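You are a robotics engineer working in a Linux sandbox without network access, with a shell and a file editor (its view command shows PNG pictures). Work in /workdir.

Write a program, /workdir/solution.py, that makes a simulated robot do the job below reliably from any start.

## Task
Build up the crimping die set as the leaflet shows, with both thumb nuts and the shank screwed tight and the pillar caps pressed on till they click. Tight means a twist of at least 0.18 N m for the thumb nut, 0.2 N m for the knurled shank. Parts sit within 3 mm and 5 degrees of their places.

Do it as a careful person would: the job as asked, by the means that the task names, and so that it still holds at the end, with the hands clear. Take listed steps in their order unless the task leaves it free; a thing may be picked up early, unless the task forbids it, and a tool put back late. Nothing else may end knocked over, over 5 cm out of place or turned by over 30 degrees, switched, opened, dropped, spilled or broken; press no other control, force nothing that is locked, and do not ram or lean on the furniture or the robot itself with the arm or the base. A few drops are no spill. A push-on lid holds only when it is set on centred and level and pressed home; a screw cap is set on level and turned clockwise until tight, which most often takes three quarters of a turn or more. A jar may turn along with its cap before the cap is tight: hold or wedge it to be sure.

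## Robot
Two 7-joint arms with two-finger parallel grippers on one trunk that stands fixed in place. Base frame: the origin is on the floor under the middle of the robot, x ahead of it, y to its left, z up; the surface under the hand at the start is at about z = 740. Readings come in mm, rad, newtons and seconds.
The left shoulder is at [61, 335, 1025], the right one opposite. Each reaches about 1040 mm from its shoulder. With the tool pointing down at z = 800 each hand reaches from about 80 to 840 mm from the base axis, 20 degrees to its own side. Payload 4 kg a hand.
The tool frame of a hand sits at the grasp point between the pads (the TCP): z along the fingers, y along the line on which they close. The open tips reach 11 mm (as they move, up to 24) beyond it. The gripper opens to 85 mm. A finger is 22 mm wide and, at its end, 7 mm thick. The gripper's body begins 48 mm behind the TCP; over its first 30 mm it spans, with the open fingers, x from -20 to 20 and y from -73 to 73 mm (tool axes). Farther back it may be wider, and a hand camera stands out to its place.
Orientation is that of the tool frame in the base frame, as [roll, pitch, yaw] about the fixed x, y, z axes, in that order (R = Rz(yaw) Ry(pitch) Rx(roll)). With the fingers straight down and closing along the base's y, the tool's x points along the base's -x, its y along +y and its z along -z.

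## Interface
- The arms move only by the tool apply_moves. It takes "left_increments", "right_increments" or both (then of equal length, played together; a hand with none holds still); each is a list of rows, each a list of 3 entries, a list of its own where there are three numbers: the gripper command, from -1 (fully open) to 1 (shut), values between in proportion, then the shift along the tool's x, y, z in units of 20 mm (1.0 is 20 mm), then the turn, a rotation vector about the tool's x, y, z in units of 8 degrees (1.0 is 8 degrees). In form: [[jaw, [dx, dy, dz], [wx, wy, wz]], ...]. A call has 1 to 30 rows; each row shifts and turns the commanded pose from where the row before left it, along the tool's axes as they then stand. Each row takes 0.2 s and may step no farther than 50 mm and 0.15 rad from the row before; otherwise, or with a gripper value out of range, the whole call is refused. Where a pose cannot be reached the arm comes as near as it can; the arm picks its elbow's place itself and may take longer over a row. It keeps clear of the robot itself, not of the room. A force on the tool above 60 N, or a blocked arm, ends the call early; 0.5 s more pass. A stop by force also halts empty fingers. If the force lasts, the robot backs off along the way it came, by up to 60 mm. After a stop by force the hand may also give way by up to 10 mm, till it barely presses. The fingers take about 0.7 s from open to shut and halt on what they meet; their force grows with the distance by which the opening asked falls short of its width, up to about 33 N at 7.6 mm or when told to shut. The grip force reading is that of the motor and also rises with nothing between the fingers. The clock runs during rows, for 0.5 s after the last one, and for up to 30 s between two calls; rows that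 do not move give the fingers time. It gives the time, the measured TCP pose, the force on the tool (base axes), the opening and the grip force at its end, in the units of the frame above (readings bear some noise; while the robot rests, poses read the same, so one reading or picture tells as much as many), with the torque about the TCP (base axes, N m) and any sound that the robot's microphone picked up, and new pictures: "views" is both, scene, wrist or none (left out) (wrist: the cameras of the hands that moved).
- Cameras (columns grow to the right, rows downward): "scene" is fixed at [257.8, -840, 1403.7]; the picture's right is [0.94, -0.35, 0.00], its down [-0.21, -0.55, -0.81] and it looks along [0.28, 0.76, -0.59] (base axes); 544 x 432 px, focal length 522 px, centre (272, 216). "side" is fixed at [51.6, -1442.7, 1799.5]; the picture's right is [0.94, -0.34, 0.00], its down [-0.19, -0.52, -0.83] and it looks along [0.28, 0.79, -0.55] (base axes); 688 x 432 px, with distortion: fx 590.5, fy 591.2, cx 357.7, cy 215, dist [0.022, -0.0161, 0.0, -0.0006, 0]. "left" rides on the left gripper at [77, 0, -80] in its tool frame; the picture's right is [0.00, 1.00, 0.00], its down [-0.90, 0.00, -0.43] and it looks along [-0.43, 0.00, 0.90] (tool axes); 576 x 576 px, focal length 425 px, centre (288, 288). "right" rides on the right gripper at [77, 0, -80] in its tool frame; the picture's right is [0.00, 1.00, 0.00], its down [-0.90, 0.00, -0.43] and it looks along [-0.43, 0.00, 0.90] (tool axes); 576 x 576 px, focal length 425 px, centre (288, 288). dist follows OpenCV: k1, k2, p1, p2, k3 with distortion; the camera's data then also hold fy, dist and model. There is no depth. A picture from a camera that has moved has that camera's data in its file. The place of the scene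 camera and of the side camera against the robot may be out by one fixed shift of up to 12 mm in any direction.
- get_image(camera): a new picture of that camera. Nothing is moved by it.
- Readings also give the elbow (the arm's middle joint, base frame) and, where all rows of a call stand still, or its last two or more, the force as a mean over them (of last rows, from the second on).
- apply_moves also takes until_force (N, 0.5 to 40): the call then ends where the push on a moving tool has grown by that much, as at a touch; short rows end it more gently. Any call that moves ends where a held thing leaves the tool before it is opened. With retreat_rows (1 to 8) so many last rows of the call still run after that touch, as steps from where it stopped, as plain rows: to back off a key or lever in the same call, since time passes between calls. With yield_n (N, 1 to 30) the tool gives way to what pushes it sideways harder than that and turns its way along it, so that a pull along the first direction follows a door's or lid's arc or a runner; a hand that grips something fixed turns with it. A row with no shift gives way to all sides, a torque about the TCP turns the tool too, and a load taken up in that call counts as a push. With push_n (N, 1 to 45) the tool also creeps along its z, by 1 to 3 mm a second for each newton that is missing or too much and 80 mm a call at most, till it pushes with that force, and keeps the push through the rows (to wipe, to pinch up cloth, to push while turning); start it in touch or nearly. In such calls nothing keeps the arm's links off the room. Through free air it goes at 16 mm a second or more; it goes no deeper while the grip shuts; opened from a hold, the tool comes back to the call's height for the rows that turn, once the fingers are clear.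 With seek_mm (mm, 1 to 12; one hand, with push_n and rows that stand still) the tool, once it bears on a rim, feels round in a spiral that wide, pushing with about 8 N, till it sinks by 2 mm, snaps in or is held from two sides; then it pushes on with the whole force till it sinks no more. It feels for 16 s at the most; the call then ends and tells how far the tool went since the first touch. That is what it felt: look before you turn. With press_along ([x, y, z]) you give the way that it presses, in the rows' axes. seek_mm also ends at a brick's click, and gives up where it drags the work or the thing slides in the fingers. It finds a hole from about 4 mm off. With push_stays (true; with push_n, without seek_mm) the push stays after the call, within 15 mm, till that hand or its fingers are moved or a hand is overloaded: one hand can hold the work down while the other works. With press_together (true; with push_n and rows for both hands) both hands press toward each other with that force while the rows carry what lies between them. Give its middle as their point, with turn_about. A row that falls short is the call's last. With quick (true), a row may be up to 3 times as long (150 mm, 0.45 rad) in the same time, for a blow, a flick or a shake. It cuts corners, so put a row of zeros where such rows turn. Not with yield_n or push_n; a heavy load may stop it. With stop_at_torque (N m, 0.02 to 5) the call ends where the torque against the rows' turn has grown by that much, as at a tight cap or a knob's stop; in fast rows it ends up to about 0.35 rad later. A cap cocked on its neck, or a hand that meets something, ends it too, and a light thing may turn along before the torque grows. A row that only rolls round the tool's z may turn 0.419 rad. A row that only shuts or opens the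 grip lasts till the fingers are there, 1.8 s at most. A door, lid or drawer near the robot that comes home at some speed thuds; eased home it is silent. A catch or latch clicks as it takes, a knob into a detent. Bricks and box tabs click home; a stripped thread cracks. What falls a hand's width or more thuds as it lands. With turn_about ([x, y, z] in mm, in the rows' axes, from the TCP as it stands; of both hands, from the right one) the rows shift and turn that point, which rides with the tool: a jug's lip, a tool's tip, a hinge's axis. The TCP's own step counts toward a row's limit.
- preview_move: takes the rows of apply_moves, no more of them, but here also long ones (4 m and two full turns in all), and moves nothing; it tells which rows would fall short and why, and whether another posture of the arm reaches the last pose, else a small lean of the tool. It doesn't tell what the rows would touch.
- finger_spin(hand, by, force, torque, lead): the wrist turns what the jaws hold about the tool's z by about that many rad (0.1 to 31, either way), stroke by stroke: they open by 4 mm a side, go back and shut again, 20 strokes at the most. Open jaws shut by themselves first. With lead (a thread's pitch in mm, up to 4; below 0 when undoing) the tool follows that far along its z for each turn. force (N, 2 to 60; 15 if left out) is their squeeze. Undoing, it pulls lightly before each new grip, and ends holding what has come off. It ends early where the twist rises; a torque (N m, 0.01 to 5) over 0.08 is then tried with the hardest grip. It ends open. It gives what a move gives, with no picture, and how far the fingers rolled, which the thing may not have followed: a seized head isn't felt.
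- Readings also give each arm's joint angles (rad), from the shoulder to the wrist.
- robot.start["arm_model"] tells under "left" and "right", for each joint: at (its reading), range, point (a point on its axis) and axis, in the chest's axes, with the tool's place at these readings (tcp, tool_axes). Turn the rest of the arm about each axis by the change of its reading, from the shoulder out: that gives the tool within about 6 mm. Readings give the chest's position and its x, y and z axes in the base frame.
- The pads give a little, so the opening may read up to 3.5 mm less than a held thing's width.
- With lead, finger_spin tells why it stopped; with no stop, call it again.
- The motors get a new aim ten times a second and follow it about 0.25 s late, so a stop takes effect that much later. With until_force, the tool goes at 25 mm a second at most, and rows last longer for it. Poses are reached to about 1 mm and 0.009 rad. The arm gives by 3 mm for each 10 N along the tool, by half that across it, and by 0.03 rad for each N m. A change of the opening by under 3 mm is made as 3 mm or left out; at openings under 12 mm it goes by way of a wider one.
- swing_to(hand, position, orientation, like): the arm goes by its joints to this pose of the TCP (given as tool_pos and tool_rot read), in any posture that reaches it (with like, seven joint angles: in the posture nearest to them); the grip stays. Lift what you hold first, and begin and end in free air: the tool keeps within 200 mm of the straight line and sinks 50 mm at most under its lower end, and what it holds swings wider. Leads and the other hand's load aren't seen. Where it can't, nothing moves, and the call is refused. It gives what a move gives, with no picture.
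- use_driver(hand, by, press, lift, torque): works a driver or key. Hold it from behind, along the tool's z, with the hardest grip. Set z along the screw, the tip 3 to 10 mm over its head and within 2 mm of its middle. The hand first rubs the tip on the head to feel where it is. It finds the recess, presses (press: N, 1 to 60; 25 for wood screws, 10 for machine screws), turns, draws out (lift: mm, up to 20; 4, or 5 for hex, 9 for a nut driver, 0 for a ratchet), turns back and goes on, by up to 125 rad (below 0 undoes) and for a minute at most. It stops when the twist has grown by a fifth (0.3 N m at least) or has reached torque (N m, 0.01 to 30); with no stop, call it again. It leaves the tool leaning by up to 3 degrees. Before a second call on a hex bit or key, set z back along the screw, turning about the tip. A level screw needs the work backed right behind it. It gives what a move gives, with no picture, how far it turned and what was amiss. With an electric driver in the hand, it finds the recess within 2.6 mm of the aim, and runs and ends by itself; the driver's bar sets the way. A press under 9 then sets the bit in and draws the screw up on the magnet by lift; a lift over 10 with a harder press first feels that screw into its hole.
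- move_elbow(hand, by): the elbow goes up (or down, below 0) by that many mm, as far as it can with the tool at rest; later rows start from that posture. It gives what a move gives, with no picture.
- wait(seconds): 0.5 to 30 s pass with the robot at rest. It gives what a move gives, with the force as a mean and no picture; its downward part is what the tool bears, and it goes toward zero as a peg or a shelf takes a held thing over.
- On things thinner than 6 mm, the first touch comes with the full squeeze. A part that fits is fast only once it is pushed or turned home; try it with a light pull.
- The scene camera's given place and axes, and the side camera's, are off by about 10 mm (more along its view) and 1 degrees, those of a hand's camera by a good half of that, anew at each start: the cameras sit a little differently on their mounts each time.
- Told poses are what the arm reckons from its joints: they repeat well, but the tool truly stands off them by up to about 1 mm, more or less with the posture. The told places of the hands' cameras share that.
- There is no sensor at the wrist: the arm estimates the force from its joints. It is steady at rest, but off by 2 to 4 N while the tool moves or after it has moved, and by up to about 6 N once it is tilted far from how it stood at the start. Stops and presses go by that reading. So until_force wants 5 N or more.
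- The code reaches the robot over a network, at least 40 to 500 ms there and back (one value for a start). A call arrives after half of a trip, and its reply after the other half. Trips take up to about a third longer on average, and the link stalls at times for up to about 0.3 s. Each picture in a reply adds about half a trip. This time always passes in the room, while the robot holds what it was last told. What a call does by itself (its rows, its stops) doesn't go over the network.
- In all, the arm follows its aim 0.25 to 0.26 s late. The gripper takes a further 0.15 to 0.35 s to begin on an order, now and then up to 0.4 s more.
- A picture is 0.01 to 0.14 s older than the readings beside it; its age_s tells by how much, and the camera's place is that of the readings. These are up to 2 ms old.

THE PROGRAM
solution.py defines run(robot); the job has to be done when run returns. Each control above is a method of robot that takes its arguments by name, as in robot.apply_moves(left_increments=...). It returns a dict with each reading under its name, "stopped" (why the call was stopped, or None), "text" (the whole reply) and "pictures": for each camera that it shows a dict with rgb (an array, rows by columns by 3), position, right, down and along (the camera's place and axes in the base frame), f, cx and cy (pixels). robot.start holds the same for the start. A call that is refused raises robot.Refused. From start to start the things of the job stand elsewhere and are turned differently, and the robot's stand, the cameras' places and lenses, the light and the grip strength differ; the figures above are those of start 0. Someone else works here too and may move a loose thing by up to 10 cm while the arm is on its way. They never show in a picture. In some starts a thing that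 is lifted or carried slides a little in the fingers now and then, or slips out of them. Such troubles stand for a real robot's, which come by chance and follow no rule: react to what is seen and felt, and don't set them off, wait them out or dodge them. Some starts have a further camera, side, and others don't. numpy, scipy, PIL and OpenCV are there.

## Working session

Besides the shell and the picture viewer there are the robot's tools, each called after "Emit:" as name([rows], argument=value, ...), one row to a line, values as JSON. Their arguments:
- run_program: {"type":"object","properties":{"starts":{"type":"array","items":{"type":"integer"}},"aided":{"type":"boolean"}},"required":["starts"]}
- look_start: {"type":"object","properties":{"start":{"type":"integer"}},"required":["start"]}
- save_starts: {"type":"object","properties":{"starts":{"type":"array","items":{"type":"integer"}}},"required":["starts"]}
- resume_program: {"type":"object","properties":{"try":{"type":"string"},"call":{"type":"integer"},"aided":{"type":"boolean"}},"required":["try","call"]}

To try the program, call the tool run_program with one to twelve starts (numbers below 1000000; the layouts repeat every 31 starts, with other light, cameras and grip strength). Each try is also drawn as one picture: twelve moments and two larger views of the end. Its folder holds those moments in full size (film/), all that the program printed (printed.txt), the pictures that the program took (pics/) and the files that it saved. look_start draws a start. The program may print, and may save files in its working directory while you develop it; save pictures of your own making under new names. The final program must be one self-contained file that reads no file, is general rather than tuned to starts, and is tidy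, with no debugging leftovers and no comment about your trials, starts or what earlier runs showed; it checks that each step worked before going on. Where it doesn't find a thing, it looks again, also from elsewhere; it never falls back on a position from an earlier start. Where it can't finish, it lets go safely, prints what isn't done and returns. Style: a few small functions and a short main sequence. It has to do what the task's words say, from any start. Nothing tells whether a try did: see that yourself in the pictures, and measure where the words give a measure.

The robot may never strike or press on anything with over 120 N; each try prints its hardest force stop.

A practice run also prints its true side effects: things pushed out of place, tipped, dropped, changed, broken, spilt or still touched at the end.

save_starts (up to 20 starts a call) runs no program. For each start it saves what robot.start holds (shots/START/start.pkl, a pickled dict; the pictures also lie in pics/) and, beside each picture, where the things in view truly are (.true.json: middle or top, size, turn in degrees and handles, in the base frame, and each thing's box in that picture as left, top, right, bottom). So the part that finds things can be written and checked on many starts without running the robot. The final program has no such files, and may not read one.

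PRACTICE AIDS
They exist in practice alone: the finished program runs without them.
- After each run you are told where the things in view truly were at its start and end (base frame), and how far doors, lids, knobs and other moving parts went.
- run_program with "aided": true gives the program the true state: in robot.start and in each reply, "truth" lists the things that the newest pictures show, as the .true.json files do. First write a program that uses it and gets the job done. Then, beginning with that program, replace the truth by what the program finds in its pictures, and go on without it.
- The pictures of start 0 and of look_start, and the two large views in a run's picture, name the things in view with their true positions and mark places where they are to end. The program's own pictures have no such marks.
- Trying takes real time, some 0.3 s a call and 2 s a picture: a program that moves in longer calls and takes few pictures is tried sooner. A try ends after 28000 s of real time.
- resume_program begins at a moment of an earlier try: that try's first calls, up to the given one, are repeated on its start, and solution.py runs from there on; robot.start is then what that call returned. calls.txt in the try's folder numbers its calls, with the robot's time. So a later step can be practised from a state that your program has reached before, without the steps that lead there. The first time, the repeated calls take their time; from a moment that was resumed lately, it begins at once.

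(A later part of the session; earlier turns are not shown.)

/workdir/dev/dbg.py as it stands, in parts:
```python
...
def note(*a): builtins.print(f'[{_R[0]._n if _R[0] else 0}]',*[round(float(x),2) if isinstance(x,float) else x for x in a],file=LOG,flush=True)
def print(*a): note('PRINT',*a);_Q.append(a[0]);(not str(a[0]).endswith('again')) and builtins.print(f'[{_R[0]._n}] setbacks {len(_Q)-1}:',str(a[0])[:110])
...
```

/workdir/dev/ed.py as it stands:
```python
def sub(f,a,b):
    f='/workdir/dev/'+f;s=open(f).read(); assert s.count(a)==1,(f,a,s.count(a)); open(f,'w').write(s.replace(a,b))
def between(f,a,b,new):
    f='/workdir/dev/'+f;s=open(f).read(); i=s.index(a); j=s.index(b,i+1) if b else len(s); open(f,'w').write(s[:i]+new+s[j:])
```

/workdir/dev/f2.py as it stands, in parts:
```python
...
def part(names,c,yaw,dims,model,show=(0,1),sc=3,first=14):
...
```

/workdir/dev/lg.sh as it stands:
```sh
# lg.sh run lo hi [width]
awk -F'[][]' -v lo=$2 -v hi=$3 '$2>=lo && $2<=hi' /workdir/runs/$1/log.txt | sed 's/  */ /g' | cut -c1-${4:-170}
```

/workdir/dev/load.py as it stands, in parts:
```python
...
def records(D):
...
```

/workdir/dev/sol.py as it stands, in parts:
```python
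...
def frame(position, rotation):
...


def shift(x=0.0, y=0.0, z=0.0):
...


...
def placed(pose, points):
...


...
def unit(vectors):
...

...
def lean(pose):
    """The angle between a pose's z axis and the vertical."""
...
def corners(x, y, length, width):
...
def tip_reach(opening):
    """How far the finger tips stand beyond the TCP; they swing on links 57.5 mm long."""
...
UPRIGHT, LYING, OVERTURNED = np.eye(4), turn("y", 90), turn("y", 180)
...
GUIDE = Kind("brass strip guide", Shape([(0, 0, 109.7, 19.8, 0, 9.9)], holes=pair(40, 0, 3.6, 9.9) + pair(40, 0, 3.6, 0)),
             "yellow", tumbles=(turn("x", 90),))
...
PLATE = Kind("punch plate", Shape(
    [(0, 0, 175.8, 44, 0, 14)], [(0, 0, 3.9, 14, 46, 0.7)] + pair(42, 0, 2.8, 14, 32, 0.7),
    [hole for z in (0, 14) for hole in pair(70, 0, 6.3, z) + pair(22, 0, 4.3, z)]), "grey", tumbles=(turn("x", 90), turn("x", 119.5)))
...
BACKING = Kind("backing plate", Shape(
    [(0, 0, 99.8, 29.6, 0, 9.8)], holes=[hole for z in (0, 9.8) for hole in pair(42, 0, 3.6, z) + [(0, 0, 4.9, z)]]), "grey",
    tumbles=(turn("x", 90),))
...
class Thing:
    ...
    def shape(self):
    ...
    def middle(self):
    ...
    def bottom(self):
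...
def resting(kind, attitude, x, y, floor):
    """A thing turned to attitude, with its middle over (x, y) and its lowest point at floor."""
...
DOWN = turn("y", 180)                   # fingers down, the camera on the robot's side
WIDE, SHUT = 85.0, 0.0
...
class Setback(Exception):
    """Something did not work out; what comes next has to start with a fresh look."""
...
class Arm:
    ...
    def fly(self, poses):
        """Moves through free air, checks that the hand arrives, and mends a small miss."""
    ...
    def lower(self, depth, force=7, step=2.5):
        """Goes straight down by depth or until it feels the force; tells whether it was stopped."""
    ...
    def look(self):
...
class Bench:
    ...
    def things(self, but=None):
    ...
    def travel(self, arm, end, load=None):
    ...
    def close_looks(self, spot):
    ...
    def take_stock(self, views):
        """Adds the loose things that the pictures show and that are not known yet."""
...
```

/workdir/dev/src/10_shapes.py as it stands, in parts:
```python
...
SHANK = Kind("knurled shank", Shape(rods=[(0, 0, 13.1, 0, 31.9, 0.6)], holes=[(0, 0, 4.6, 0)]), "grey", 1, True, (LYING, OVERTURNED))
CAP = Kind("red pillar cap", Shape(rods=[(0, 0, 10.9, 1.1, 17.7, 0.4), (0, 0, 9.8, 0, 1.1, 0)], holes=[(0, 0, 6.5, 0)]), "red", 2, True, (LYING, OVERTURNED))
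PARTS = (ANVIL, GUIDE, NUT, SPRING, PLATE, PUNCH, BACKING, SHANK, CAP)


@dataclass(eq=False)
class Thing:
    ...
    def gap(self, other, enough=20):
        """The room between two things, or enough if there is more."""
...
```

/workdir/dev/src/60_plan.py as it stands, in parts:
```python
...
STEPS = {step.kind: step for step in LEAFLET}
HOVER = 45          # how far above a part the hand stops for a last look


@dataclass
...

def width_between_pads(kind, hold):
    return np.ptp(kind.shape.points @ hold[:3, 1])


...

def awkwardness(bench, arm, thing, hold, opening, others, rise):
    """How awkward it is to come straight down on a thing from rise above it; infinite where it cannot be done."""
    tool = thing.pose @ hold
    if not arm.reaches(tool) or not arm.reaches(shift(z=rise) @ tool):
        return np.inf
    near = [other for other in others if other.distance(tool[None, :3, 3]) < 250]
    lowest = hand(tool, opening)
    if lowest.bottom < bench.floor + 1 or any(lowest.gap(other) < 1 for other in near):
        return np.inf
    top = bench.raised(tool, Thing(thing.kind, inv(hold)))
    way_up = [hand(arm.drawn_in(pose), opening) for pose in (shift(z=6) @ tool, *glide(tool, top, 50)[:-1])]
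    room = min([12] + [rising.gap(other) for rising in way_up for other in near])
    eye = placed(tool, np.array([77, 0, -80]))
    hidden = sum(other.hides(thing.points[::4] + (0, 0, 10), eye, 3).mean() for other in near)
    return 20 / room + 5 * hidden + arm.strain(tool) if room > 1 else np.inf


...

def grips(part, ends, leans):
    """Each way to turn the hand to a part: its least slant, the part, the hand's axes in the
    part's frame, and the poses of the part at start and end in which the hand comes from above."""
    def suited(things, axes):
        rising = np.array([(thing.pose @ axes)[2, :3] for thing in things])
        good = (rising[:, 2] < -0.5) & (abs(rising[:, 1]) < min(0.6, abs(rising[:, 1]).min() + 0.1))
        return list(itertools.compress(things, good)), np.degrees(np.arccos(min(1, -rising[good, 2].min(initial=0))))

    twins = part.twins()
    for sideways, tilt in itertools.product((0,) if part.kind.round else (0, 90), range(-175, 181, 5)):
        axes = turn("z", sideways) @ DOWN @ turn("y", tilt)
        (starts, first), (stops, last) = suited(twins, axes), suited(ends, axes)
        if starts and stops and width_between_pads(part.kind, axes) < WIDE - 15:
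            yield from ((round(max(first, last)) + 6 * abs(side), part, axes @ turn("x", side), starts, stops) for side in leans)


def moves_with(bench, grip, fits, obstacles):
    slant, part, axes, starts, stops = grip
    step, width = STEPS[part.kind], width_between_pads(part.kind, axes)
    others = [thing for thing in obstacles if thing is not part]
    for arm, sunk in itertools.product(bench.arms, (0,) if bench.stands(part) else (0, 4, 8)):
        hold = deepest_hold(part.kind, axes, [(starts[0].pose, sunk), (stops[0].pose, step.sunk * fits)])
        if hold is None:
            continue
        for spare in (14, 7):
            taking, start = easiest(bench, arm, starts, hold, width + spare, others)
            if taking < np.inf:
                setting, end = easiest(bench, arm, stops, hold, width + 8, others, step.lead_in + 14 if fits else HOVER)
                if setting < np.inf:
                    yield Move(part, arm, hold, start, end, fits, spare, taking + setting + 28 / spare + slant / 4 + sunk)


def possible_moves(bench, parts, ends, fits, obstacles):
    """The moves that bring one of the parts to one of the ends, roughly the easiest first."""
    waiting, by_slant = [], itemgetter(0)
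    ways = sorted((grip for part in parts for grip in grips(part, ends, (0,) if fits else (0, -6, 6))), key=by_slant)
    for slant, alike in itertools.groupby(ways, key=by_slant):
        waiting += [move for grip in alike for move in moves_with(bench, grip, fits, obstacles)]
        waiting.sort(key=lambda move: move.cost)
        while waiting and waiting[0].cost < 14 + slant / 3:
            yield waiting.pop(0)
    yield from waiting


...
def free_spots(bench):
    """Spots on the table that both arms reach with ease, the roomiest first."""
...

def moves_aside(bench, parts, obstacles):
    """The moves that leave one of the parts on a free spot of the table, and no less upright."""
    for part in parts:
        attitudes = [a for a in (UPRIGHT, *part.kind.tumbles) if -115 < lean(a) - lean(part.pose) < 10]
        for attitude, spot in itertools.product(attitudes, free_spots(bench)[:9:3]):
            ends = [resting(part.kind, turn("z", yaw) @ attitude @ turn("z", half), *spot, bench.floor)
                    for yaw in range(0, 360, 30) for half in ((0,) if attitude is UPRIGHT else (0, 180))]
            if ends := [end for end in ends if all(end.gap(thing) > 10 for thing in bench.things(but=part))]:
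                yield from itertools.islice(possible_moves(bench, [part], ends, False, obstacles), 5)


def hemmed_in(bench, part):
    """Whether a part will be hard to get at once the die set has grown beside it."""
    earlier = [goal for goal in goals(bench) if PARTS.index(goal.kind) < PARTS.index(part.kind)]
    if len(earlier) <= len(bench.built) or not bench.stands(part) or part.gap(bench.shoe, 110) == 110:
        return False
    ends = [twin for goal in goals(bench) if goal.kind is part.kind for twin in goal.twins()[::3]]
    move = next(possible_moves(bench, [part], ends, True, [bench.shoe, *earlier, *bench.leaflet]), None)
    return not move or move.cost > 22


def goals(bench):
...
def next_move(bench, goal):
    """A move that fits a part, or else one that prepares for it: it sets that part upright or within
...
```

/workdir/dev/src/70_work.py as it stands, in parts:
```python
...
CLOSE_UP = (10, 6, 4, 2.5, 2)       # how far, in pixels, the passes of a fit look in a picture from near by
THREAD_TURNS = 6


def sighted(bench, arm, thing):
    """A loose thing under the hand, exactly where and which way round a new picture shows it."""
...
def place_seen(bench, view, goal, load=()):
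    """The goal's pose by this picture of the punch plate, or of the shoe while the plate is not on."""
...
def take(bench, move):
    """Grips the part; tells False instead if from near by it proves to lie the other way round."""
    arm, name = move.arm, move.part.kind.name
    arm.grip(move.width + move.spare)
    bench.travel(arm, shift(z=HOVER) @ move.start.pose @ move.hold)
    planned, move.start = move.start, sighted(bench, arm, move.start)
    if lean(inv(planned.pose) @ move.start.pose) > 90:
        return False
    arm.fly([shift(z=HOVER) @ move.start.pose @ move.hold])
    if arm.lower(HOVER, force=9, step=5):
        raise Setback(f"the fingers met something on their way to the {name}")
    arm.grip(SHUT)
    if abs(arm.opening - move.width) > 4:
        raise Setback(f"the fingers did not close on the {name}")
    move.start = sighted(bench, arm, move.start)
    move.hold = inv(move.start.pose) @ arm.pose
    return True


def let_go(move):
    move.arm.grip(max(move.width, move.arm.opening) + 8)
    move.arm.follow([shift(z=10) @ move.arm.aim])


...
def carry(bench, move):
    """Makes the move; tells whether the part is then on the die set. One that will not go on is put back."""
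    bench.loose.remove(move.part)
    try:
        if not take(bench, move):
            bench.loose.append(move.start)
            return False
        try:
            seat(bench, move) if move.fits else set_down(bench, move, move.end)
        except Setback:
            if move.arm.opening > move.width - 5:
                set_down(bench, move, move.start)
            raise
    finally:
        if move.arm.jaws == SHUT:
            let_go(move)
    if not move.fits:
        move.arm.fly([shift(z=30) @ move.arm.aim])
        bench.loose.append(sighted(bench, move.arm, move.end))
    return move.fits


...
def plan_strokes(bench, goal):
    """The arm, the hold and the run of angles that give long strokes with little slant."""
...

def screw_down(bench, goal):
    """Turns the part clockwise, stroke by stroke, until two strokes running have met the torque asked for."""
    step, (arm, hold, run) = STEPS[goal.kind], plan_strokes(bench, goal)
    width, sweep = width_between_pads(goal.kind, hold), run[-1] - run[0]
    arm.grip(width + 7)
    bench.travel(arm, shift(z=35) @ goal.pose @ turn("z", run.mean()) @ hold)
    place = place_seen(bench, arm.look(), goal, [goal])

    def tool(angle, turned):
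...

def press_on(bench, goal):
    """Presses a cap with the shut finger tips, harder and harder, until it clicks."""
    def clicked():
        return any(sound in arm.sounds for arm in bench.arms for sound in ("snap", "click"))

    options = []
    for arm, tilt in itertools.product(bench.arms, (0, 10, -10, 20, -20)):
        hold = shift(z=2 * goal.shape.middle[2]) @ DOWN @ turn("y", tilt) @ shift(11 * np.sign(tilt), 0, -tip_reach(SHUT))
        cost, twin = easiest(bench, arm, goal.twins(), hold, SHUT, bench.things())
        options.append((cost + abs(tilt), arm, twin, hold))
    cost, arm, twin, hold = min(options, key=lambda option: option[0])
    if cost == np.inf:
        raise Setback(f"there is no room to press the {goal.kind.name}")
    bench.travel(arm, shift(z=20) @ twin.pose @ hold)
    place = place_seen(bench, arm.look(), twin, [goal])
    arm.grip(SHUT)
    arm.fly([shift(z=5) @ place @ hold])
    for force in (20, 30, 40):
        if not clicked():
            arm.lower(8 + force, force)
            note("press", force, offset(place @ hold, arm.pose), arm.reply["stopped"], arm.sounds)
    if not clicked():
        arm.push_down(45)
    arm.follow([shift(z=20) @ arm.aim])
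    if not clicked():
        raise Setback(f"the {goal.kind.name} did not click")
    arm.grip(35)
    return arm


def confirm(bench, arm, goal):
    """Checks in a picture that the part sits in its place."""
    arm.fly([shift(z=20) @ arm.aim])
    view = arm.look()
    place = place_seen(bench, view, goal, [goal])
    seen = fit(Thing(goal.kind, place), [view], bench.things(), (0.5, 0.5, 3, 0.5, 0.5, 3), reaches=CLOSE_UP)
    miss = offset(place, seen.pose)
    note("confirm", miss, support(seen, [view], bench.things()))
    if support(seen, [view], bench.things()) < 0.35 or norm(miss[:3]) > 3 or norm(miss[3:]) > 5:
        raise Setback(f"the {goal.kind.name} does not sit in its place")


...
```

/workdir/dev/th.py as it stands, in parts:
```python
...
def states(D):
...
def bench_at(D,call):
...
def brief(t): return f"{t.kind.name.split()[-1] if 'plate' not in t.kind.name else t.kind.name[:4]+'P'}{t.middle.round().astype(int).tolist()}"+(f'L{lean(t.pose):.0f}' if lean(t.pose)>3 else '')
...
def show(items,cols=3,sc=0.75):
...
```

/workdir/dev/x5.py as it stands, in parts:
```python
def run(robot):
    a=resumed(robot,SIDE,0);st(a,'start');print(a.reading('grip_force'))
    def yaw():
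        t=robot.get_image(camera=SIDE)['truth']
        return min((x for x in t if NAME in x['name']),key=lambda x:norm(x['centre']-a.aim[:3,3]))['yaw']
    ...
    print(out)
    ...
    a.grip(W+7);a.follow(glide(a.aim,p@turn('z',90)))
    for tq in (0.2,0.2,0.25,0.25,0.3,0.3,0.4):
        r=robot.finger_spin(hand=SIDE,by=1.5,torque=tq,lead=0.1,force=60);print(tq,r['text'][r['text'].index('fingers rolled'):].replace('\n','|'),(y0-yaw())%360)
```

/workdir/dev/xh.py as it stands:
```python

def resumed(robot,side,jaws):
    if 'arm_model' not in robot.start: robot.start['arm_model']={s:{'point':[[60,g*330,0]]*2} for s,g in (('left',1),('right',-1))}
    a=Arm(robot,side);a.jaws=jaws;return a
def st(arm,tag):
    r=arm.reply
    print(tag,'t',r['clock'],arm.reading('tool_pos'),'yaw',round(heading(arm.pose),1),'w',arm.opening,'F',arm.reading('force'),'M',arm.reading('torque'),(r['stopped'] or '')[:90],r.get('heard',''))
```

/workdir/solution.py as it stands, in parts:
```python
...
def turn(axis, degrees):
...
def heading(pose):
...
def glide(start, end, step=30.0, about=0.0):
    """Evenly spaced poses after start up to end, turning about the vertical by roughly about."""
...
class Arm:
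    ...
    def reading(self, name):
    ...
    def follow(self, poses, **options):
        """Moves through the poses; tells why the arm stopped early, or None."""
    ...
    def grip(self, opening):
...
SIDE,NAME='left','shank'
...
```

```bash
cd /workdir/dev; sed -i 's/(0.2,0.2,0.25,0.25,0.3,0.3,0.4)/TQ/; s/ang<175/ang<SW-5/g; s/for i in range(1,12): a.follow(\[p@turn(.z.,15\*i-7.5),p@turn(.z.,15\*i)\])/for i in range(1,13): a.follow([p@turn("z",SW\/12*(i-.5)),p@turn("z",SW\/12*i)])/; s/p@turn(.z.,90)/p@turn("z",SW\/2)/' x5.py; (cat src/*.py xh.py; echo "def note(*a): pass"; echo "SIDE,NAME,SW,TQ='left','shank',180,(0.3,0.4,0.5,0.6,0.7)"; cat x5.py) > ../solution.py; tail -12 ../solution.py
```

```text
        back();out=[];y1=yaw();ang=0;lag=0;print('regrip',(y0-y1)%360)
        while ang<SW-5 and lag<25:
            ang+=3
            a.follow([p@turn('z',ang)]);y=(y1-yaw()+20)%360-20;lag=ang-y;out.append((ang,y,a.reading('torque')[2]))
        print(out);y0=y1
    for k in range(3):
        back()
        for i in range(1,13): a.follow([p@turn("z",SW/12*(i-.5)),p@turn("z",SW/12*i)])
        print('stroke',(y0-yaw())%360)
    a.grip(W+7);a.follow(glide(a.aim,p@turn("z",SW/2)))
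    for tq in TQ:
        r=robot.finger_spin(hand=SIDE,by=1.5,torque=tq,lead=0.1,force=60);print(tq,r['text'][r['text'].index('fingers rolled'):].replace('\n','|'),(y0-yaw())%360)
```

Emit:
resume_program(try="020_start56", call=761, aided=true)

```text
start 56: the program ran to its end; ended at 1623 s after 143 calls; force stops 0; side effects: none; picture: runs/022_start56/film.png
truly, at the start (base frame, mm): brass strip guide middle [707.0, 121.0, 745.0], turned -94.0 degrees; punch plate middle [490.0, -25.0, 763.0], turned -68.0 degrees; backing plate middle [601.0, -82.0, 745.0], turned -107.0 degrees; grooved anvil middle [760.0, 192.0, 751.0], turned -15.0 degrees; blue die spring middle [646.0, 454.0, 762.0], turned 37.0 degrees; curling punch middle [748.0, -102.0, 763.0], turned 52.0 degrees; grooved anvil middle [513.0, 136.0, 751.0], turned 120.0 degrees; blue die spring middle [571.0, 310.0, 762.0], turned -35.0 degrees; curling punch middle [620.0, -196.0, 763.0], turned 148.0 degrees; thumb nut middle [491.0, 407.0, 747.0], turned -143.0 degrees; red pillar cap middle [526.0, -156.0, 749.0], turned -81.0 degrees; thumb nut middle [472.0, 204.0, 747.0], turned 76.0 degrees; red pillar cap middle [830.0, -230.0, 749.0], turned 123.0 degrees; knurled shank middle [514.0, 537.0, 756.0], turned -107.0 degrees
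truly, at the end (base frame, mm): brass strip guide middle [586.0, 150.0, 765.0], turned -90.0 degrees; punch plate middle [635.0, 150.0, 828.0], turned -90.0 degrees; backing plate middle [636.0, 150.0, 834.0], turned -90.0 degrees; grooved anvil middle [635.0, 128.0, 763.0], turned 90.0 degrees; blue die spring middle [636.0, 80.0, 782.0], turned -8.0 degrees; curling punch middle [635.0, 128.0, 806.0], turned 126.0 degrees; grooved anvil middle [635.0, 173.0, 763.0], turned 90.0 degrees; blue die spring middle [635.0, 221.0, 782.0], turned -49.0 degrees; curling punch middle [636.0, 172.0, 806.0], turned -74.0 degrees; thumb nut middle [585.0, 110.0, 777.0], turned 142.0 degrees; red pillar cap middle [526.0, -156.0, 749.0], turned -81.0 degrees; thumb nut middle [585.0, 190.0, 777.0], turned 59.0 degrees; red pillar cap middle [830.0, -230.0, 749.0], turned 123.0 degrees; knurled shank middle [635.0, 150.0, 855.0], turned 165.0 degrees; crimping die set leaflet middle [907.0, 208.0, 873.0], turned -84.0 degrees
start t 1427.8 [634.5, 150.5, 875.0] yaw 5.2 w 26.6 F [-1.0, 0.4, -1.4] M [-0.08, 0.04, 0.51]  
42.2
[(8, 8.0, 0.43), (16, 16.0, 0.34), (24, 24.0, 0.33), (32, 32.0, 0.45), (40, 40.0, 0.35), (48, 48.0, 0.19), (56, 56.0, 0.37), (64, 64.0, 0.42), (72, 72.0, 0.47), (80, 80.0, 0.31), (88, 88.0, 0.13), (96, 96.0, 0.22), (104, 104.0, 0.31), (112, 113.0, 0.38), (120, 120.0, 0.36), (128, 128.0, 0.36), (136, 136.0, 0.33), (144, 145.0, 0.27), (152, 153.0, 0.39), (160, 161.0, 0.4), (168, 168.0, 0.29), (176, 176.0, 0.4)]
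regrip 177.0
[(3, 3.0, 0.44), (6, 5.0, 0.27), (9, 8.0, 0.36), (12, 11.0, 0.56), (15, 14.0, 0.82), (18, 15.0, 0.73), (21, 16.0, 0.53), (24, 17.0, 0.51), (27, 17.0, 0.49), (30, 17.0, 0.51), (33, 18.0, 0.62), (36, 19.0, 0.64), (39, 20.0, 0.67), (42, 22.0, 0.81), (45, 23.0, 0.7), (48, 24.0, 0.56), (51, 24.0, 0.52)]
stroke 30.0
stroke 35.0
stroke 37.0
0.3 fingers rolled: 0.035|strokes: 2|stopped: the twist at the wrist rose to the torque asked for 36.0
0.4 fingers rolled: 0.035|strokes: 2|stopped: the twist at the wrist rose to the torque asked for 36.0
0.5 fingers rolled: 0.192|strokes: 2|stopped: the twist at the wrist rose to the torque asked for 36.0
0.6 fingers rolled: 1.501|strokes: 2 38.0
0.7 fingers rolled: 1.501|strokes: 2 39.0
```

```bash
cd /workdir/dev; cat > x6.py <<'E'
def run(robot):
    a=resumed(robot,SIDE,0);print(a.reading('grip_force'))
    def yaw():
        t=robot.get_image(camera=SIDE)['truth']
        return min((x for x in t if NAME in x['name']),key=lambda x:norm(x['centre']-a.aim[:3,3]))['yaw']
    p=a.aim;y0=yaw();W=a.opening
    for tq in TQ:
        a.reply=r=robot.finger_spin(hand=SIDE,by=BY,torque=tq,lead=1.0,force=60);print(tq,r['text'][r['text'].index('fingers rolled')+15:].replace('\n','|')[:40],(y0-yaw())%360,round(heading(inv(p)@a.pose)),end=' ;; ')
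        a.aim=a.pose;a.jaws=W+8
        if abs(heading(inv(p)@a.pose))>45: a.follow(glide(a.aim,p))
E
(cat src/*.py xh.py; echo "def note(*a): pass"; echo "SIDE,NAME,BY,TQ='left','shank',0.8,[.1]*8+[.15]*3+[.2]*3+[.25]*3+[.3]*3+[.35]*3+[.4]*2+[.45]*2+[.5]*2+[.55]*2"; cat x6.py) > ../solution.py; python3 - <<'E'
from th import *
import collections
C=collections.Counter()
for D in glob.glob('../runs/0[12]*/rec.pkl'):
    try:
        for n,k,r in records(D[:-8]):
            if r.get('heard'): C[r['heard'][:60]]+=1
    except Exception: pass
print(C.most_common(30))
E
```

```text
[('snap', 51), ('thud', 15)]
```

Emit:
resume_program(try="020_start56", call=761, aided=true)

```text
start 56: the program ran to its end; ended at 1856 s after 71 calls; force stops 0; side effects: none; picture: runs/023_start56/film.png
truly, at the start (base frame, mm): brass strip guide middle [707.0, 121.0, 745.0], turned -94.0 degrees; punch plate middle [490.0, -25.0, 763.0], turned -68.0 degrees; backing plate middle [601.0, -82.0, 745.0], turned -107.0 degrees; grooved anvil middle [760.0, 192.0, 751.0], turned -15.0 degrees; blue die spring middle [646.0, 454.0, 762.0], turned 37.0 degrees; curling punch middle [748.0, -102.0, 763.0], turned 52.0 degrees; grooved anvil middle [513.0, 136.0, 751.0], turned 120.0 degrees; blue die spring middle [571.0, 310.0, 762.0], turned -35.0 degrees; curling punch middle [620.0, -196.0, 763.0], turned 148.0 degrees; thumb nut middle [491.0, 407.0, 747.0], turned -143.0 degrees; red pillar cap middle [526.0, -156.0, 749.0], turned -81.0 degrees; thumb nut middle [472.0, 204.0, 747.0], turned 76.0 degrees; red pillar cap middle [830.0, -230.0, 749.0], turned 123.0 degrees; knurled shank middle [514.0, 537.0, 756.0], turned -107.0 degrees
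truly, at the end (base frame, mm): brass strip guide middle [586.0, 150.0, 765.0], turned -90.0 degrees; punch plate middle [635.0, 151.0, 828.0], turned -90.0 degrees; backing plate middle [635.0, 150.0, 834.0], turned -91.0 degrees; grooved anvil middle [635.0, 128.0, 763.0], turned 90.0 degrees; blue die spring middle [636.0, 80.0, 782.0], turned -6.0 degrees; thumb nut middle [585.0, 110.0, 777.0], turned 142.0 degrees; red pillar cap middle [526.0, -156.0, 749.0], turned -81.0 degrees; thumb nut middle [585.0, 190.0, 777.0], turned 59.0 degrees; red pillar cap middle [830.0, -230.0, 749.0], turned 123.0 degrees; knurled shank middle [635.0, 150.0, 855.0], turned 173.0 degrees; crimping die set leaflet middle [907.0, 208.0, 873.0], turned -84.0 degrees
42.2
0.1  0.803|strokes: 1 46.0 46 ;; 0.1  0.803|strokes: 1 92.0 46 ;; 0.1  0.803|strokes: 1 138.0 46 ;; 0.1  0.506|strokes: 2|stopped: the twist at  175.0 9 ;; 0.1  0.035|strokes: 2|stopped: the twist at  177.0 11 ;; 0.1  0.035|strokes: 2|stopped: the twist at  181.0 15 ;; 0.1  0.035|strokes: 2|stopped: the twist at  183.0 17 ;; 0.1  0.017|strokes: 2|stopped: the twist at  183.0 17 ;; 0.15  0.035|strokes: 2|stopped: the twist at  186.0 21 ;; 0.15  0.035|strokes: 2|stopped: the twist at  187.0 23 ;; 0.15  0.035|strokes: 2|stopped: the twist at  188.0 26 ;; 0.2  0.035|strokes: 2|stopped: the twist at  190.0 28 ;; 0.2  0.035|strokes: 2|stopped: the twist at  191.0 30 ;; 0.2  0.035|strokes: 2|stopped: the twist at  193.0 32 ;; 0.25  0.035|strokes: 2|stopped: the twist at  197.0 36 ;; 0.25  0.017|strokes: 2|stopped: the twist at  199.0 39 ;; 0.25  0.035|strokes: 2|stopped: the twist at  199.0 42 ;; 0.3  0.035|strokes: 2|stopped: the twist at  199.0 46 ;; 0.3  0.035|strokes: 2|stopped: the twist at  198.0 4 ;; 0.3  0.175|strokes: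 2|stopped: the twist at  198.0 15 ;; 0.35  0.035|strokes: 2|stopped: the twist at  198.0 18 ;; 0.35  0.035|strokes: 2|stopped: the twist at  198.0 23 ;; 0.35  0.122|strokes: 2|stopped: the twist at  198.0 36 ;; 0.4  0.035|strokes: 2|stopped: the twist at  199.0 41 ;; 0.4  0.349|strokes: 2|stopped: the twist at  200.0 63 ;; 0.45  0.175|strokes: 2|stopped: the twist at  200.0 21 ;; 0.45  0.279|strokes: 2|stopped: the twist at  202.0 43 ;; 0.5  0.349|strokes: 2|stopped: the twist at  202.0 68 ;; 0.5  0.803|strokes: 2 206.0 46 ;; 0.55  0.349|strokes: 2|stopped: the twist at  206.0 26 ;; 0.55  0.803|strokes: 2 208.0 71 ;;
```

Emit:
resume_program(try="020_start42", call=776, aided=true)

```text
start 42: the program ran to its end; ended at 1758 s after 82 calls; force stops 0; side effects: none; picture: runs/024_start42/film.png
truly, at the start (base frame, mm): brass strip guide middle [532.0, 197.0, 745.0], turned 12.0 degrees; punch plate middle [694.0, -500.0, 763.0], turned -35.0 degrees; backing plate middle [371.0, -144.0, 745.0], turned -130.0 degrees; grooved anvil middle [689.0, 246.0, 751.0], turned -70.0 degrees; blue die spring middle [652.0, 119.0, 762.0], turned 152.0 degrees; curling punch middle [612.0, -353.0, 763.0], turned -16.0 degrees; grooved anvil middle [716.0, -44.0, 751.0], turned -79.0 degrees; blue die spring middle [621.0, 177.0, 762.0], turned -85.0 degrees; curling punch middle [597.0, -216.0, 763.0], turned -47.0 degrees; thumb nut middle [693.0, 61.0, 747.0], turned -77.0 degrees; red pillar cap middle [668.0, -212.0, 749.0], turned -164.0 degrees; thumb nut middle [545.0, 145.0, 747.0], turned 100.0 degrees; red pillar cap middle [662.0, -273.0, 749.0], turned 31.0 degrees; knurled shank middle [589.0, 302.0, 756.0], turned -163.0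 degrees; crimping die set leaflet middle [861.0, 0.0, 873.0], turned -88.0 degrees
truly, at the end (base frame, mm): brass strip guide middle [586.0, -50.0, 765.0], turned -90.0 degrees; punch plate middle [635.0, -50.0, 828.0], turned 90.0 degrees; backing plate middle [636.0, -50.0, 834.0], turned -90.0 degrees; grooved anvil middle [636.0, -28.0, 763.0], turned -90.0 degrees; blue die spring middle [636.0, -120.0, 782.0], turned 114.0 degrees; grooved anvil middle [635.0, -72.0, 763.0], turned -89.0 degrees; blue die spring middle [634.0, 20.0, 782.0], turned -96.0 degrees; thumb nut middle [585.0, -90.0, 777.0], turned -81.0 degrees; red pillar cap middle [668.0, -212.0, 749.0], turned -164.0 degrees; thumb nut middle [585.0, -10.0, 777.0], turned 94.0 degrees; red pillar cap middle [662.0, -273.0, 749.0], turned 31.0 degrees; knurled shank middle [635.0, -50.0, 855.0], turned 148.0 degrees; crimping die set leaflet middle [861.0, 0.0, 873.0], turned -88.0 degrees
21.3
0.1  0.803|strokes: 1 46.0 46 ;; 0.1  0.803|strokes: 1 92.0 46 ;; 0.1  0.803|strokes: 1 138.0 46 ;; 0.1  0.506|strokes: 2|stopped: the twist at  175.0 9 ;; 0.1  0.0|strokes: 2|stopped: the twist at th 176.0 10 ;; 0.1  0.017|strokes: 2|stopped: the twist at  178.0 13 ;; 0.1  0.035|strokes: 2|stopped: the twist at  180.0 15 ;; 0.1  0.0|strokes: 2|stopped: the twist at th 180.0 15 ;; 0.15  0.035|strokes: 2|stopped: the twist at  184.0 20 ;; 0.15  0.035|strokes: 2|stopped: the twist at  186.0 23 ;; 0.15  0.017|strokes: 2|stopped: the twist at  185.0 25 ;; 0.2  0.314|strokes: 2|stopped: the twist at  187.0 44 ;; 0.2  0.017|strokes: 2|stopped: the twist at  187.0 47 ;; 0.2  0.471|strokes: 2|stopped: the twist at  187.0 27 ;; 0.25  0.122|strokes: 2|stopped: the twist at  189.0 44 ;; 0.25  0.803|strokes: 2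 190.0 65 ;; 0.25  0.803|strokes: 1 191.0 46 ;; 0.3  0.803|strokes: 1 192.0 45 ;; 0.3  0.035|strokes: 2|stopped: the twist at  192.0 11 ;; 0.3  0.646|strokes: 2|stopped: the twist at  193.0 54 ;; 0.35  0.803|strokes: 1 194.0 46 ;; 0.35  0.803|strokes: 1 195.0 45 ;; 0.35  0.803|strokes: 1 195.0 46 ;; 0.4  0.803|strokes: 1 195.0 46 ;; 0.4  0.803|strokes: 1 196.0 46 ;; 0.45  0.803|strokes: 1 196.0 45 ;; 0.45  0.803|strokes: 1 197.0 46 ;; 0.5  0.803|strokes: 1 197.0 46 ;; 0.5  0.803|strokes: 1 197.0 46 ;; 0.55  0.803|strokes: 1 197.0 45 ;; 0.55  0.803|strokes: 1 198.0 46 ;;
```

```bash
cd /workdir/dev; cat > x7.py <<'E'
def run(robot):
    a=resumed(robot,SIDE,0);print(a.reading('grip_force'))
    def yaw():
        t=robot.get_image(camera=SIDE)['truth']
        return min((x for x in t if NAME in x['name']),key=lambda x:norm(x['centre']-a.aim[:3,3]))['yaw']
    p=a.aim;y0=yaw();W=a.opening;msgs=set()
    for tq,by in TQ:
        a.follow(glide(p,p@turn('z',by)),stop_at_torque=tq);s=a.reply['stopped'];msgs.add((s or '')[15:])
        print(tq,by,'STOP' if s else '-',(y0-yaw())%360,round(heading(inv(p)@a.pose)),end=' ;; ')
        a.grip(W+7);a.follow(glide(a.aim,p));a.grip(0)
    print(msgs)
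E
(cat src/*.py xh.py; echo "def note(*a): pass"; echo "SIDE,NAME,TQ='left','shank',[(.05,30),(.05,30),(.08,40),(.1,40),(.1,40),(.15,90),(.15,90)]+[(.2,90)]*4+[(.22,90)]*3+[(.25,90)]*3+[(.3,90)]*3+[(.35,90)]*2"; cat x7.py) > ../solution.py
```

```text
(no output)
```

Emit:
resume_program(try="020_start42", call=776, aided=true)

```text
start 42: the program ran to its end; ended at 1539 s after 111 calls; force stops 0; side effects: die shank is still touched; picture: runs/025_start42/film.png
truly, at the start (base frame, mm): brass strip guide middle [532.0, 197.0, 745.0], turned 12.0 degrees; punch plate middle [694.0, -500.0, 763.0], turned -35.0 degrees; backing plate middle [371.0, -144.0, 745.0], turned -130.0 degrees; grooved anvil middle [689.0, 246.0, 751.0], turned -70.0 degrees; blue die spring middle [652.0, 119.0, 762.0], turned 152.0 degrees; curling punch middle [612.0, -353.0, 763.0], turned -16.0 degrees; grooved anvil middle [716.0, -44.0, 751.0], turned -79.0 degrees; blue die spring middle [621.0, 177.0, 762.0], turned -85.0 degrees; curling punch middle [597.0, -216.0, 763.0], turned -47.0 degrees; thumb nut middle [693.0, 61.0, 747.0], turned -77.0 degrees; red pillar cap middle [668.0, -212.0, 749.0], turned -164.0 degrees; thumb nut middle [545.0, 145.0, 747.0], turned 100.0 degrees; red pillar cap middle [662.0, -273.0, 749.0], turned 31.0 degrees; knurled shank middle [589.0, 302.0, 756.0], turned -163.0 degrees; crimping die set leaflet middle [861.0, 0.0, 873.0], turned -88.0 degrees
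truly, at the end (base frame, mm): brass strip guide middle [586.0, -50.0, 765.0], turned -90.0 degrees; punch plate middle [635.0, -51.0, 828.0], turned 90.0 degrees; backing plate middle [635.0, -50.0, 834.0], turned -91.0 degrees; grooved anvil middle [636.0, -28.0, 763.0], turned -90.0 degrees; blue die spring middle [635.0, -121.0, 783.0], turned 113.0 degrees; grooved anvil middle [635.0, -72.0, 763.0], turned -89.0 degrees; blue die spring middle [634.0, 20.0, 782.0], turned -97.0 degrees; thumb nut middle [585.0, -90.0, 777.0], turned -81.0 degrees; red pillar cap middle [668.0, -212.0, 749.0], turned -164.0 degrees; thumb nut middle [585.0, -10.0, 777.0], turned 94.0 degrees; red pillar cap middle [662.0, -273.0, 749.0], turned 31.0 degrees; knurled shank middle [635.0, -51.0, 855.0], turned 152.0 degrees; crimping die set leaflet middle [861.0, 0.0, 873.0], turned -88.0 degrees
21.3
0.05 30 - 30.0 30 ;; 0.05 30 STOP 39.0 10 ;; 0.08 40 STOP 57.0 18 ;; 0.1 40 - 97.0 40 ;; 0.1 40 STOP 103.0 6 ;; 0.15 90 STOP 111.0 8 ;; 0.15 90 STOP 181.0 69 ;; 0.2 90 STOP 185.0 31 ;; 0.2 90 STOP 185.0 25 ;; 0.2 90 STOP 186.0 3 ;; 0.2 90 STOP 186.0 27 ;; 0.22 90 STOP 187.0 27 ;; 0.22 90 STOP 187.0 3 ;; 0.22 90 - 189.0 90 ;; 0.25 90 STOP 189.0 1 ;; 0.25 90 STOP 189.0 3 ;; 0.25 90 STOP 190.0 3 ;; 0.3 90 - 191.0 90 ;; 0.3 90 STOP 192.0 54 ;; 0.3 90 STOP 192.0 39 ;; 0.35 90 STOP 192.0 28 ;; 0.35 90 - 194.0 90 ;; {'', '3 (left hand): the torque grew by the amount asked; the commanded pose is now the measured one', '6 (left hand): the torque grew by the amount asked; the commanded pose is now the measured one', '5 (left hand): the torque grew by the amount asked; the commanded pose is now the measured one', '11 (left hand): the torque grew by the amount asked; the commanded pose is now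 the measured one', '9 (left hand): the torque grew by the amount asked; the commanded pose is now the measured one', '2 (left hand): the torque grew by the amount asked; the commanded pose is now the measured one', '4 (left hand): the torque grew by the amount asked; the commanded pose is now the measured one'}
```

```bash
cd /workdir/dev && cp -r src src_v2 && python3 - <<'E'
from ed import *
W='src/70_work.py';P='src/60_plan.py'
between(W,'def screw_down(','def press_on(','''def twists_along(arm, poses):
    """Halts at each of the poses in turn, and gives the twists about the vertical that the hand reads there."""
    twists = []
    for pose in poses:
        arm.follow([pose])
        twists.append(arm.reading("torque")[2])
    return np.array(twists)


def stroke(arm, poses, kind, width, gauged):
    """Goes back along the poses with open jaws, and forth with the part gripped. A gauged
    stroke gives the highest twist that it kept up over four poses running."""
    idle = twists_along(arm, poses[::-4]) if gauged else arm.follow(poses[::-3])
    arm.follow(poses[:1])
    arm.grip(SHUT)
    if abs(arm.opening - width) > 4:
        raise Setback(f"the fingers did not close on the {kind.name}")
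    twists = twists_along(arm, poses) if gauged else arm.follow([*poses[3:-1:3], poses[-1]])
    arm.grip(width + 7)
    if gauged: note("stroke", idle.mean(), (100 * (twists - idle.mean())).round().astype(int).tolist(), np.convolve(twists - idle.mean(), np.ones(4) / 4).max())
    return np.convolve(twists - idle.mean(), np.ones(4) / 4).max() if gauged else 0


def screw_down(bench, goal):
    """Turns the part clockwise, stroke by stroke, down its thread and on until it is tight."""
    step, (arm, hold, run) = STEPS[goal.kind], plan_strokes(bench, goal)
    width, sweep = width_between_pads(goal.kind, hold), run[-1] - run[0]
    arm.grip(width + 7)
    bench.travel(arm, shift(z=35) @ goal.pose @ turn("z", run.mean()) @ hold)
    place = place_seen(bench, arm.look(), goal, [goal])

    def tool(angle, turned):
        return place @ shift(z=step.proud * max(0, 1 - turned / THREAD)) @ turn("z", angle) @ hold

    arm.fly([shift(z=25) @ tool(run[0], 0)])
    if arm.lower(25, force=9, step=5):
        raise Setback(f"the fingers met something on their way to the {goal.kind.name}")
    for turned in range(0, THREAD + 3 * 360, sweep):
        poses = [tool(run[-1] - angle, turned + angle) for angle in np.arange(0, sweep + 1, 2.5)]
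        if stroke(arm, poses, goal.kind, width, gauged=turned > THREAD + 150) > step.torque:
            return arm
    raise Setback(f"the {goal.kind.name} would not come tight")


''')
sub(W,'THREAD_TURNS = 6\n','THREAD = 6 * 360                    # how far the nuts and the shank turn before they bear\n')
sub(W,'''    bench.travel(arm, shift(z=HOVER) @ move.start.pose @ move.hold)''','''    bench.travel(arm, backed(move.start.pose @ move.hold, HOVER))''')
sub(W,'''    arm.fly([shift(z=HOVER) @ move.start.pose @ move.hold])
    if arm.lower(HOVER, force=9, step=5):''','''    arm.fly([backed(move.start.pose @ move.hold, HOVER)])
    if arm.follow(glide(arm.aim, move.start.pose @ move.hold, 5), until_force=9):''')
sub(W,'move.arm.follow([shift(z=10) @ move.arm.aim])','move.arm.follow(glide(move.arm.aim, backed(move.arm.aim, 18), 10))')
sub(W,'''    if not move.fits:
        move.arm.fly([shift(z=30) @ move.arm.aim])
        bench.loose.append(sighted(bench, move.arm, move.end))
''','''    if lean(move.end.pose) > 3:
        bench.take_stock(bench.close_looks(move.end.middle))
    elif not move.fits:
        move.arm.fly([shift(z=22) @ move.arm.aim])
        bench.loose.append(sighted(bench, move.arm, move.end))
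''')
sub(W,'''    """Checks in a picture that the part sits in its place."""
    arm.fly([shift(z=20) @ arm.aim])''','''    """Checks in a picture that the part sits in its place."""
    arm.fly([shift(z=15) @ arm.aim])''')
between(P,'def width_between_pads(','def awkwardness(','''def by_faces(axes):
    """Whether a hand with these axes in a part's frame has its pads on the part's top and bottom."""
    return abs(axes[2, 1]) > 0.9


def width_between_pads(kind, hold):
    points = kind.shape.points
    return np.ptp(points[points[:, 1] > points[:, 1].max() - 12, 2] if by_faces(hold) else points @ hold[:3, 1])


def grip_point(kind, axes):
    """Where the pads bear, in the part's frame."""
    if by_faces(axes):
        return 0, kind.shape.points[:, 1].max() - 4, width_between_pads(kind, axes) / 2
    return 0, 0, STEPS[kind].grip if axes[2, 2] < 0.3 else 2 * kind.shape.middle[2] - STEPS[kind].grip


def backed(tool, distance):
    """The tool, drawn back upward in the plane of its pads."""
    return shift(*distance * unit((0, 0, 1) - tool[2, 1] * tool[:3, 1])) @ tool


def deepest_hold(kind, axes, stands):
    """The hold along axes that has the grip point deepest between the pads while the finger tips stay
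    off the ground at each stand (a pose of the part, and how deep it is sunk there); else None."""
    grounds = [(pose, Thing(kind, pose).bottom + sunk) for pose, sunk in stands]
    pads, width = shift(*grip_point(kind, axes)) @ axes, width_between_pads(kind, axes)
    outline = np.array([(*corner, 0) for corner in corners(0, 0, 22, width + 22)])
    bites = itertools.product(np.arange(8, 1.9, -0.5), sorted(range(-9, 10), key=abs))
    for depth, aside in sorted(bites, key=lambda bite: -min(bite[0], 11 - abs(bite[1]))):
        tips = pads @ shift(aside, 0, depth)
        if all(placed(pose @ tips, outline)[:, 2].min() > ground + 1.8 for pose, ground in grounds):
            return tips @ shift(z=-tip_reach(width))
    return None


''')
sub(P,'''    for sideways, tilt in itertools.product((0,) if part.kind.round else (0, 90), range(-175, 181, 5)):
        axes = turn("z", sideways) @ DOWN @ turn("y", tilt)
''','''    all_round = itertools.product([UPRIGHT] if part.kind.round else [UPRIGHT, turn("z", 90)], range(-175, 181, 5))
    on_faces = itertools.product([turn("x", -90), turn("x", -90) @ turn("z", 180)], range(-40, 41, 10))
    for facing, tilt in (*all_round, *on_faces):
        axes = facing @ DOWN @ turn("y", tilt)
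''')
sub(P,'''        attitudes = [a for a in (UPRIGHT, *part.kind.tumbles) if -115 < lean(a) - lean(part.pose) < 10]''','''        attitudes = (UPRIGHT, TOPPLING) if part.kind in (GUIDE, PLATE, BACKING) else (UPRIGHT, *part.kind.tumbles)
        attitudes = [attitude for attitude in attitudes if -115 < lean(attitude) - lean(part.pose) < 10]''')
sub(P,'''HOVER = 45          # how far above a part the hand stops for a last look
''','''HOVER = 45                  # how far above a part the hand stops for a last look
TOPPLING = turn("x", 52)    # a bar that is let go like this sinks flat on the table
''')
E
cat > t7.py <<'E'
from th import *
def last(D):
    st=states(D)[-1];b=bench_at(D,st['n']);return b
for D in ('020_start54','019_start13','019_start9','019_start16','019_start19','019_start7'):
    b=last('../runs/'+D);goal=goals(b)[len(b.built)];print(D,goal.kind.name,[brief(t) for t in b.loose if t.kind is goal.kind])
    try:
      for k in range(5):
        t=time.process_time();m=next_move(b,goal);b.loose.remove(m.part)
        print('  ',brief(m.part),brief(m.end),m.fits,m.arm.side,'faces',by_faces(m.hold),'w',round(m.width,1),'slants',round(180-lean(m.start.pose@m.hold)),round(180-lean(m.end.pose@m.hold)),'cost',round(m.cost),'cpu',round(time.process_time()-t))
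        if m.fits: break
        b.loose.append(m.end if abs(lean(m.end.pose)-52)>1 else resting(m.end.kind,turn('z',heading(m.end.pose)),*m.end.middle[:2],b.floor))
    except Setback as e: print('  ',e,round(time.process_time()-t))
E
export OMP_NUM_THREADS=1; python3 t7.py
```

```text
020_start54 brass strip guide ['guide[758, -2, 750]L90']
   no brass strip guide can be taken where it lies 0
019_start13 brass strip guide ['guide[629, 77, 770]L91']
   no brass strip guide can be taken where it lies 0
019_start9 backing plate ['backP[553, -30, 755]L90']
   no backing plate can be taken where it lies 0
019_start16 blue die spring ['spring[659, -95, 772]L90']
   spring[659, -95, 772]L90 spring[460, 0, 752]L90 False right faces True w 45.0 slants 5 50 cost 21 cpu 4
   spring[460, 0, 752]L90 spring[460, 160, 762] False left faces False w 24.5 slants 45 45 cost 17 cpu 1
   spring[460, 160, 762] spring[685, -120, 782] True right faces False w 24.5 slants 0 0 cost 7 cpu 1
019_start19 blue die spring ['spring[897, 127, 763]', 'spring[676, 7, 752]L90']
   spring[676, 7, 752]L90 spring[420, 0, 752]L90 False right faces True w 45.0 slants 5 50 cost 19 cpu 4
   spring[897, 127, 763] spring[635, -31, 783] True left faces False w 24.5 slants 30 30 cost 17 cpu 2
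019_start7 brass strip guide ['guide[600, 143, 750]L90']
   no brass strip guide can be taken where it lies 0
```

```bash
cd /workdir/dev && python3 - <<'E'
from ed import *
P='src/60_plan.py'
sub(P,'min(0.6, abs','min(0.63, abs')
between(P,'def moves_aside(','def hemmed_in(','''def ways_to_rest(kind, attitude, spot, floor):
    """A part resting at a spot in each direction and, if it lies, with each of its like sides up."""
    rolls = range(0, 360, 360 if attitude is UPRIGHT else 90 if kind.round else 180)
    return [resting(kind, turn("z", yaw) @ attitude @ turn("z", roll), *spot, floor)
            for yaw in range(0, 360, 30) for roll in rolls]


def moves_aside(bench, parts, obstacles):
    """The moves that leave one of the parts on a free spot of the table, and no less upright."""
    for part in parts:
        attitudes = (UPRIGHT, TOPPLING) if part.kind in BARS else (UPRIGHT, *part.kind.tumbles)
        attitudes = [attitude for attitude in attitudes if -115 < lean(attitude) - lean(part.pose) < 10]
        for attitude, spot in itertools.product(attitudes, free_spots(bench)[:9:3]):
            ends = ways_to_rest(part.kind, attitude, spot, bench.floor)
            if ends := [end for end in ends if all(end.gap(thing) > 10 for thing in bench.things(but=part))]:
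                yield from itertools.islice(possible_moves(bench, [part], ends, False, obstacles), 5)


''')
sub('src/10_shapes.py','BACKING, SHANK, CAP)\n','BACKING, SHANK, CAP)\nBARS = (GUIDE, PLATE, BACKING)\n')
E
python3 t7.py
```

```text
020_start54 brass strip guide ['guide[758, -2, 750]L90']
   guide[758, -2, 750]L90 guide[380, 40, 751]L52 False left faces True w 9.9 slants 30 47 cost 19 cpu 1
   guide[380, 40, 745] guide[635, -100, 765] True right faces False w 19.8 slants 0 0 cost 7 cpu 0
019_start13 brass strip guide ['guide[629, 77, 770]L91']
   guide[629, 77, 770]L91 guide[380, 0, 751]L52 False left faces True w 9.9 slants 1 38 cost 16 cpu 1
   guide[380, 0, 745] guide[635, 0, 765] True left faces False w 19.8 slants 0 0 cost 7 cpu 0
019_start9 backing plate ['backP[553, -30, 755]L90']
   no backing plate can be taken where it lies 4
019_start16 blue die spring ['spring[659, -95, 772]L90']
   spring[659, -95, 772]L90 spring[460, 0, 752]L90 False right faces True w 45.0 slants 15 0 cost 6 cpu 3
   spring[460, 0, 752]L90 spring[460, 160, 762] False right faces False w 24.5 slants 45 45 cost 18 cpu 1
   spring[460, 160, 762] spring[685, -120, 782] True right faces False w 24.5 slants 0 0 cost 7 cpu 1
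019_start19 blue die spring ['spring[897, 127, 763]', 'spring[676, 7, 752]L90']
   spring[676, 7, 752]L90 spring[420, 0, 752]L90 False right faces True w 45.0 slants 15 0 cost 6 cpu 4
   spring[897, 127, 763] spring[635, -31, 783] True left faces False w 24.5 slants 30 30 cost 17 cpu 2
019_start7 brass strip guide ['guide[600, 143, 750]L90']
   guide[600, 143, 750]L90 guide[380, 120, 751]L52 False left faces True w 9.9 slants 20 42 cost 22 cpu 2
   guide[380, 120, 745] guide[585, 0, 765] True left faces False w 19.8 slants 0 0 cost 7 cpu 0
```

```bash
cd /workdir/dev && python3 - <<'E'
from ed import *
P='src/60_plan.py'
between(P,'def grips(','def moves_with(','''def from_above(things, axes):
    """Those of the things to which a hand with these axes in their frame comes from above, and its least slant."""
    rising = np.array([(thing.pose @ axes)[2, :3] for thing in things])
    good = (rising[:, 2] < -0.5) & (abs(rising[:, 1]) < min(0.63, abs(rising[:, 1]).min() + 0.1))
    return list(itertools.compress(things, good)), np.degrees(np.arccos(min(1, -rising[good, 2].min(initial=0))))


def grips(part, ends, exact):
    """Each way to turn the hand to a part: its least slant, the part, the hand's axes in the part's frame, and the
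    poses of the part that suit them at start and end. Unless exact, the hand may also lean sideways or be off centre."""
    variants = [(0, UPRIGHT)] if exact else [(0, UPRIGHT), (36, turn("x", -6)), (36, turn("x", 6))]
    middles = (0, -28, 28) if part.kind in BARS and not exact else (0,)
    all_round = itertools.product([UPRIGHT] if part.kind.round else [UPRIGHT, turn("z", 90)], range(-175, 181, 5))
    on_faces = itertools.product([turn("x", -90), turn("x", -90) @ turn("z", 180)], range(-40, 41, 10))
    twins = part.twins()
    for facing, tilt in (*all_round, *on_faces):
        axes = facing @ DOWN @ turn("y", tilt)
        (starts, first), (stops, last) = from_above(twins, axes), from_above(ends, axes)
        if starts and stops and width_between_pads(part.kind, axes) < WIDE - 15:
            for (extra, variant), middle in itertools.product(variants, middles):
                yield round(max(first, last)) + extra + abs(middle), part, shift(middle) @ axes @ variant, starts, stops


''')
sub(P,'grips(part, ends, (0,) if fits else (0, -6, 6))','grips(part, ends, fits)')
E
python3 t7.py; sh lg.sh 019_start0 0 2000 150 | grep -E "DROP|FALLEN|search|goal|PRINT" | tail -22 | head -12
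```

```text
020_start54 brass strip guide ['guide[758, -2, 750]L90']
   guide[758, -2, 750]L90 guide[380, 40, 751]L52 False left faces True w 9.9 slants 30 47 cost 19 cpu 1
   guide[380, 40, 745] guide[635, -100, 765] True right faces False w 19.8 slants 0 0 cost 7 cpu 0
019_start13 brass strip guide ['guide[629, 77, 770]L91']
   guide[629, 77, 770]L91 guide[380, 0, 751]L52 False left faces True w 9.9 slants 1 38 cost 16 cpu 1
   guide[380, 0, 745] guide[635, 0, 765] True left faces False w 19.8 slants 0 0 cost 7 cpu 0
019_start9 backing plate ['backP[553, -30, 755]L90']
   no backing plate can be taken where it lies 9
019_start16 blue die spring ['spring[659, -95, 772]L90']
   spring[659, -95, 772]L90 spring[460, 0, 752]L90 False right faces True w 45.0 slants 15 0 cost 6 cpu 2
   spring[460, 0, 752]L90 spring[460, 160, 762] False right faces False w 24.5 slants 45 45 cost 18 cpu 1
   spring[460, 160, 762] spring[685, -120, 782] True right faces False w 24.5 slants 0 0 cost 7 cpu 1
019_start19 blue die spring ['spring[897, 127, 763]', 'spring[676, 7, 752]L90']
   spring[676, 7, 752]L90 spring[420, 0, 752]L90 False right faces True w 45.0 slants 15 0 cost 6 cpu 3
   spring[897, 127, 763] spring[635, -31, 783] True left faces False w 24.5 slants 30 30 cost 17 cpu 2
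019_start7 brass strip guide ['guide[600, 143, 750]L90']
   guide[600, 143, 750]L90 guide[380, 120, 751]L52 False left faces True w 9.9 slants 20 42 cost 22 cpu 2
   guide[380, 120, 745] guide[585, 0, 765] True left faces False w 19.8 slants 0 0 cost 7 cpu 0
[1105] PRINT dropped; looking again
[1198] PRINT a part slipped out of the right hand; looking again
[1280] PRINT a part slipped out of the right hand; looking again
[1363] PRINT a part slipped out of the left hand; looking again
[1574] DROP punch plate 43 55
[1579] PRINT dropped; looking again
[1617] FALLEN punch plate
[1631] at goal? [-0.49 0.02 -0.35 0.01 -0. -0.15] 0.17 -573.93
[1631] die set search [ 539.41 -196.53 790.33] 4.09 122.68 0.29
[1696] FALLEN punch plate
[1709] at goal? [-1.04 -0.03 6.81 0.02 0.06 -0.03] 0.18 -555.38
[1709] die set search [ 566.45 -153.25 781.02] 2.83 0.0 0.27
```

```bash
cd /workdir/dev && grep "close looks" ../runs/019_start9/log.txt | tail -1; python3 - <<'E'
from th import *
import re
c=int(re.findall(r'\[(\d+)\] close looks',open('../runs/019_start9/log.txt').read())[-1])
show([('019_start9',c-9),('019_start9',c-6),('019_start9',c),('019_start0',1622),('019_start0',1625),('019_start0',1631)],3,0.8)
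E
```

```text
[1436] close looks [616.56 -50.08 780.03] 4
```

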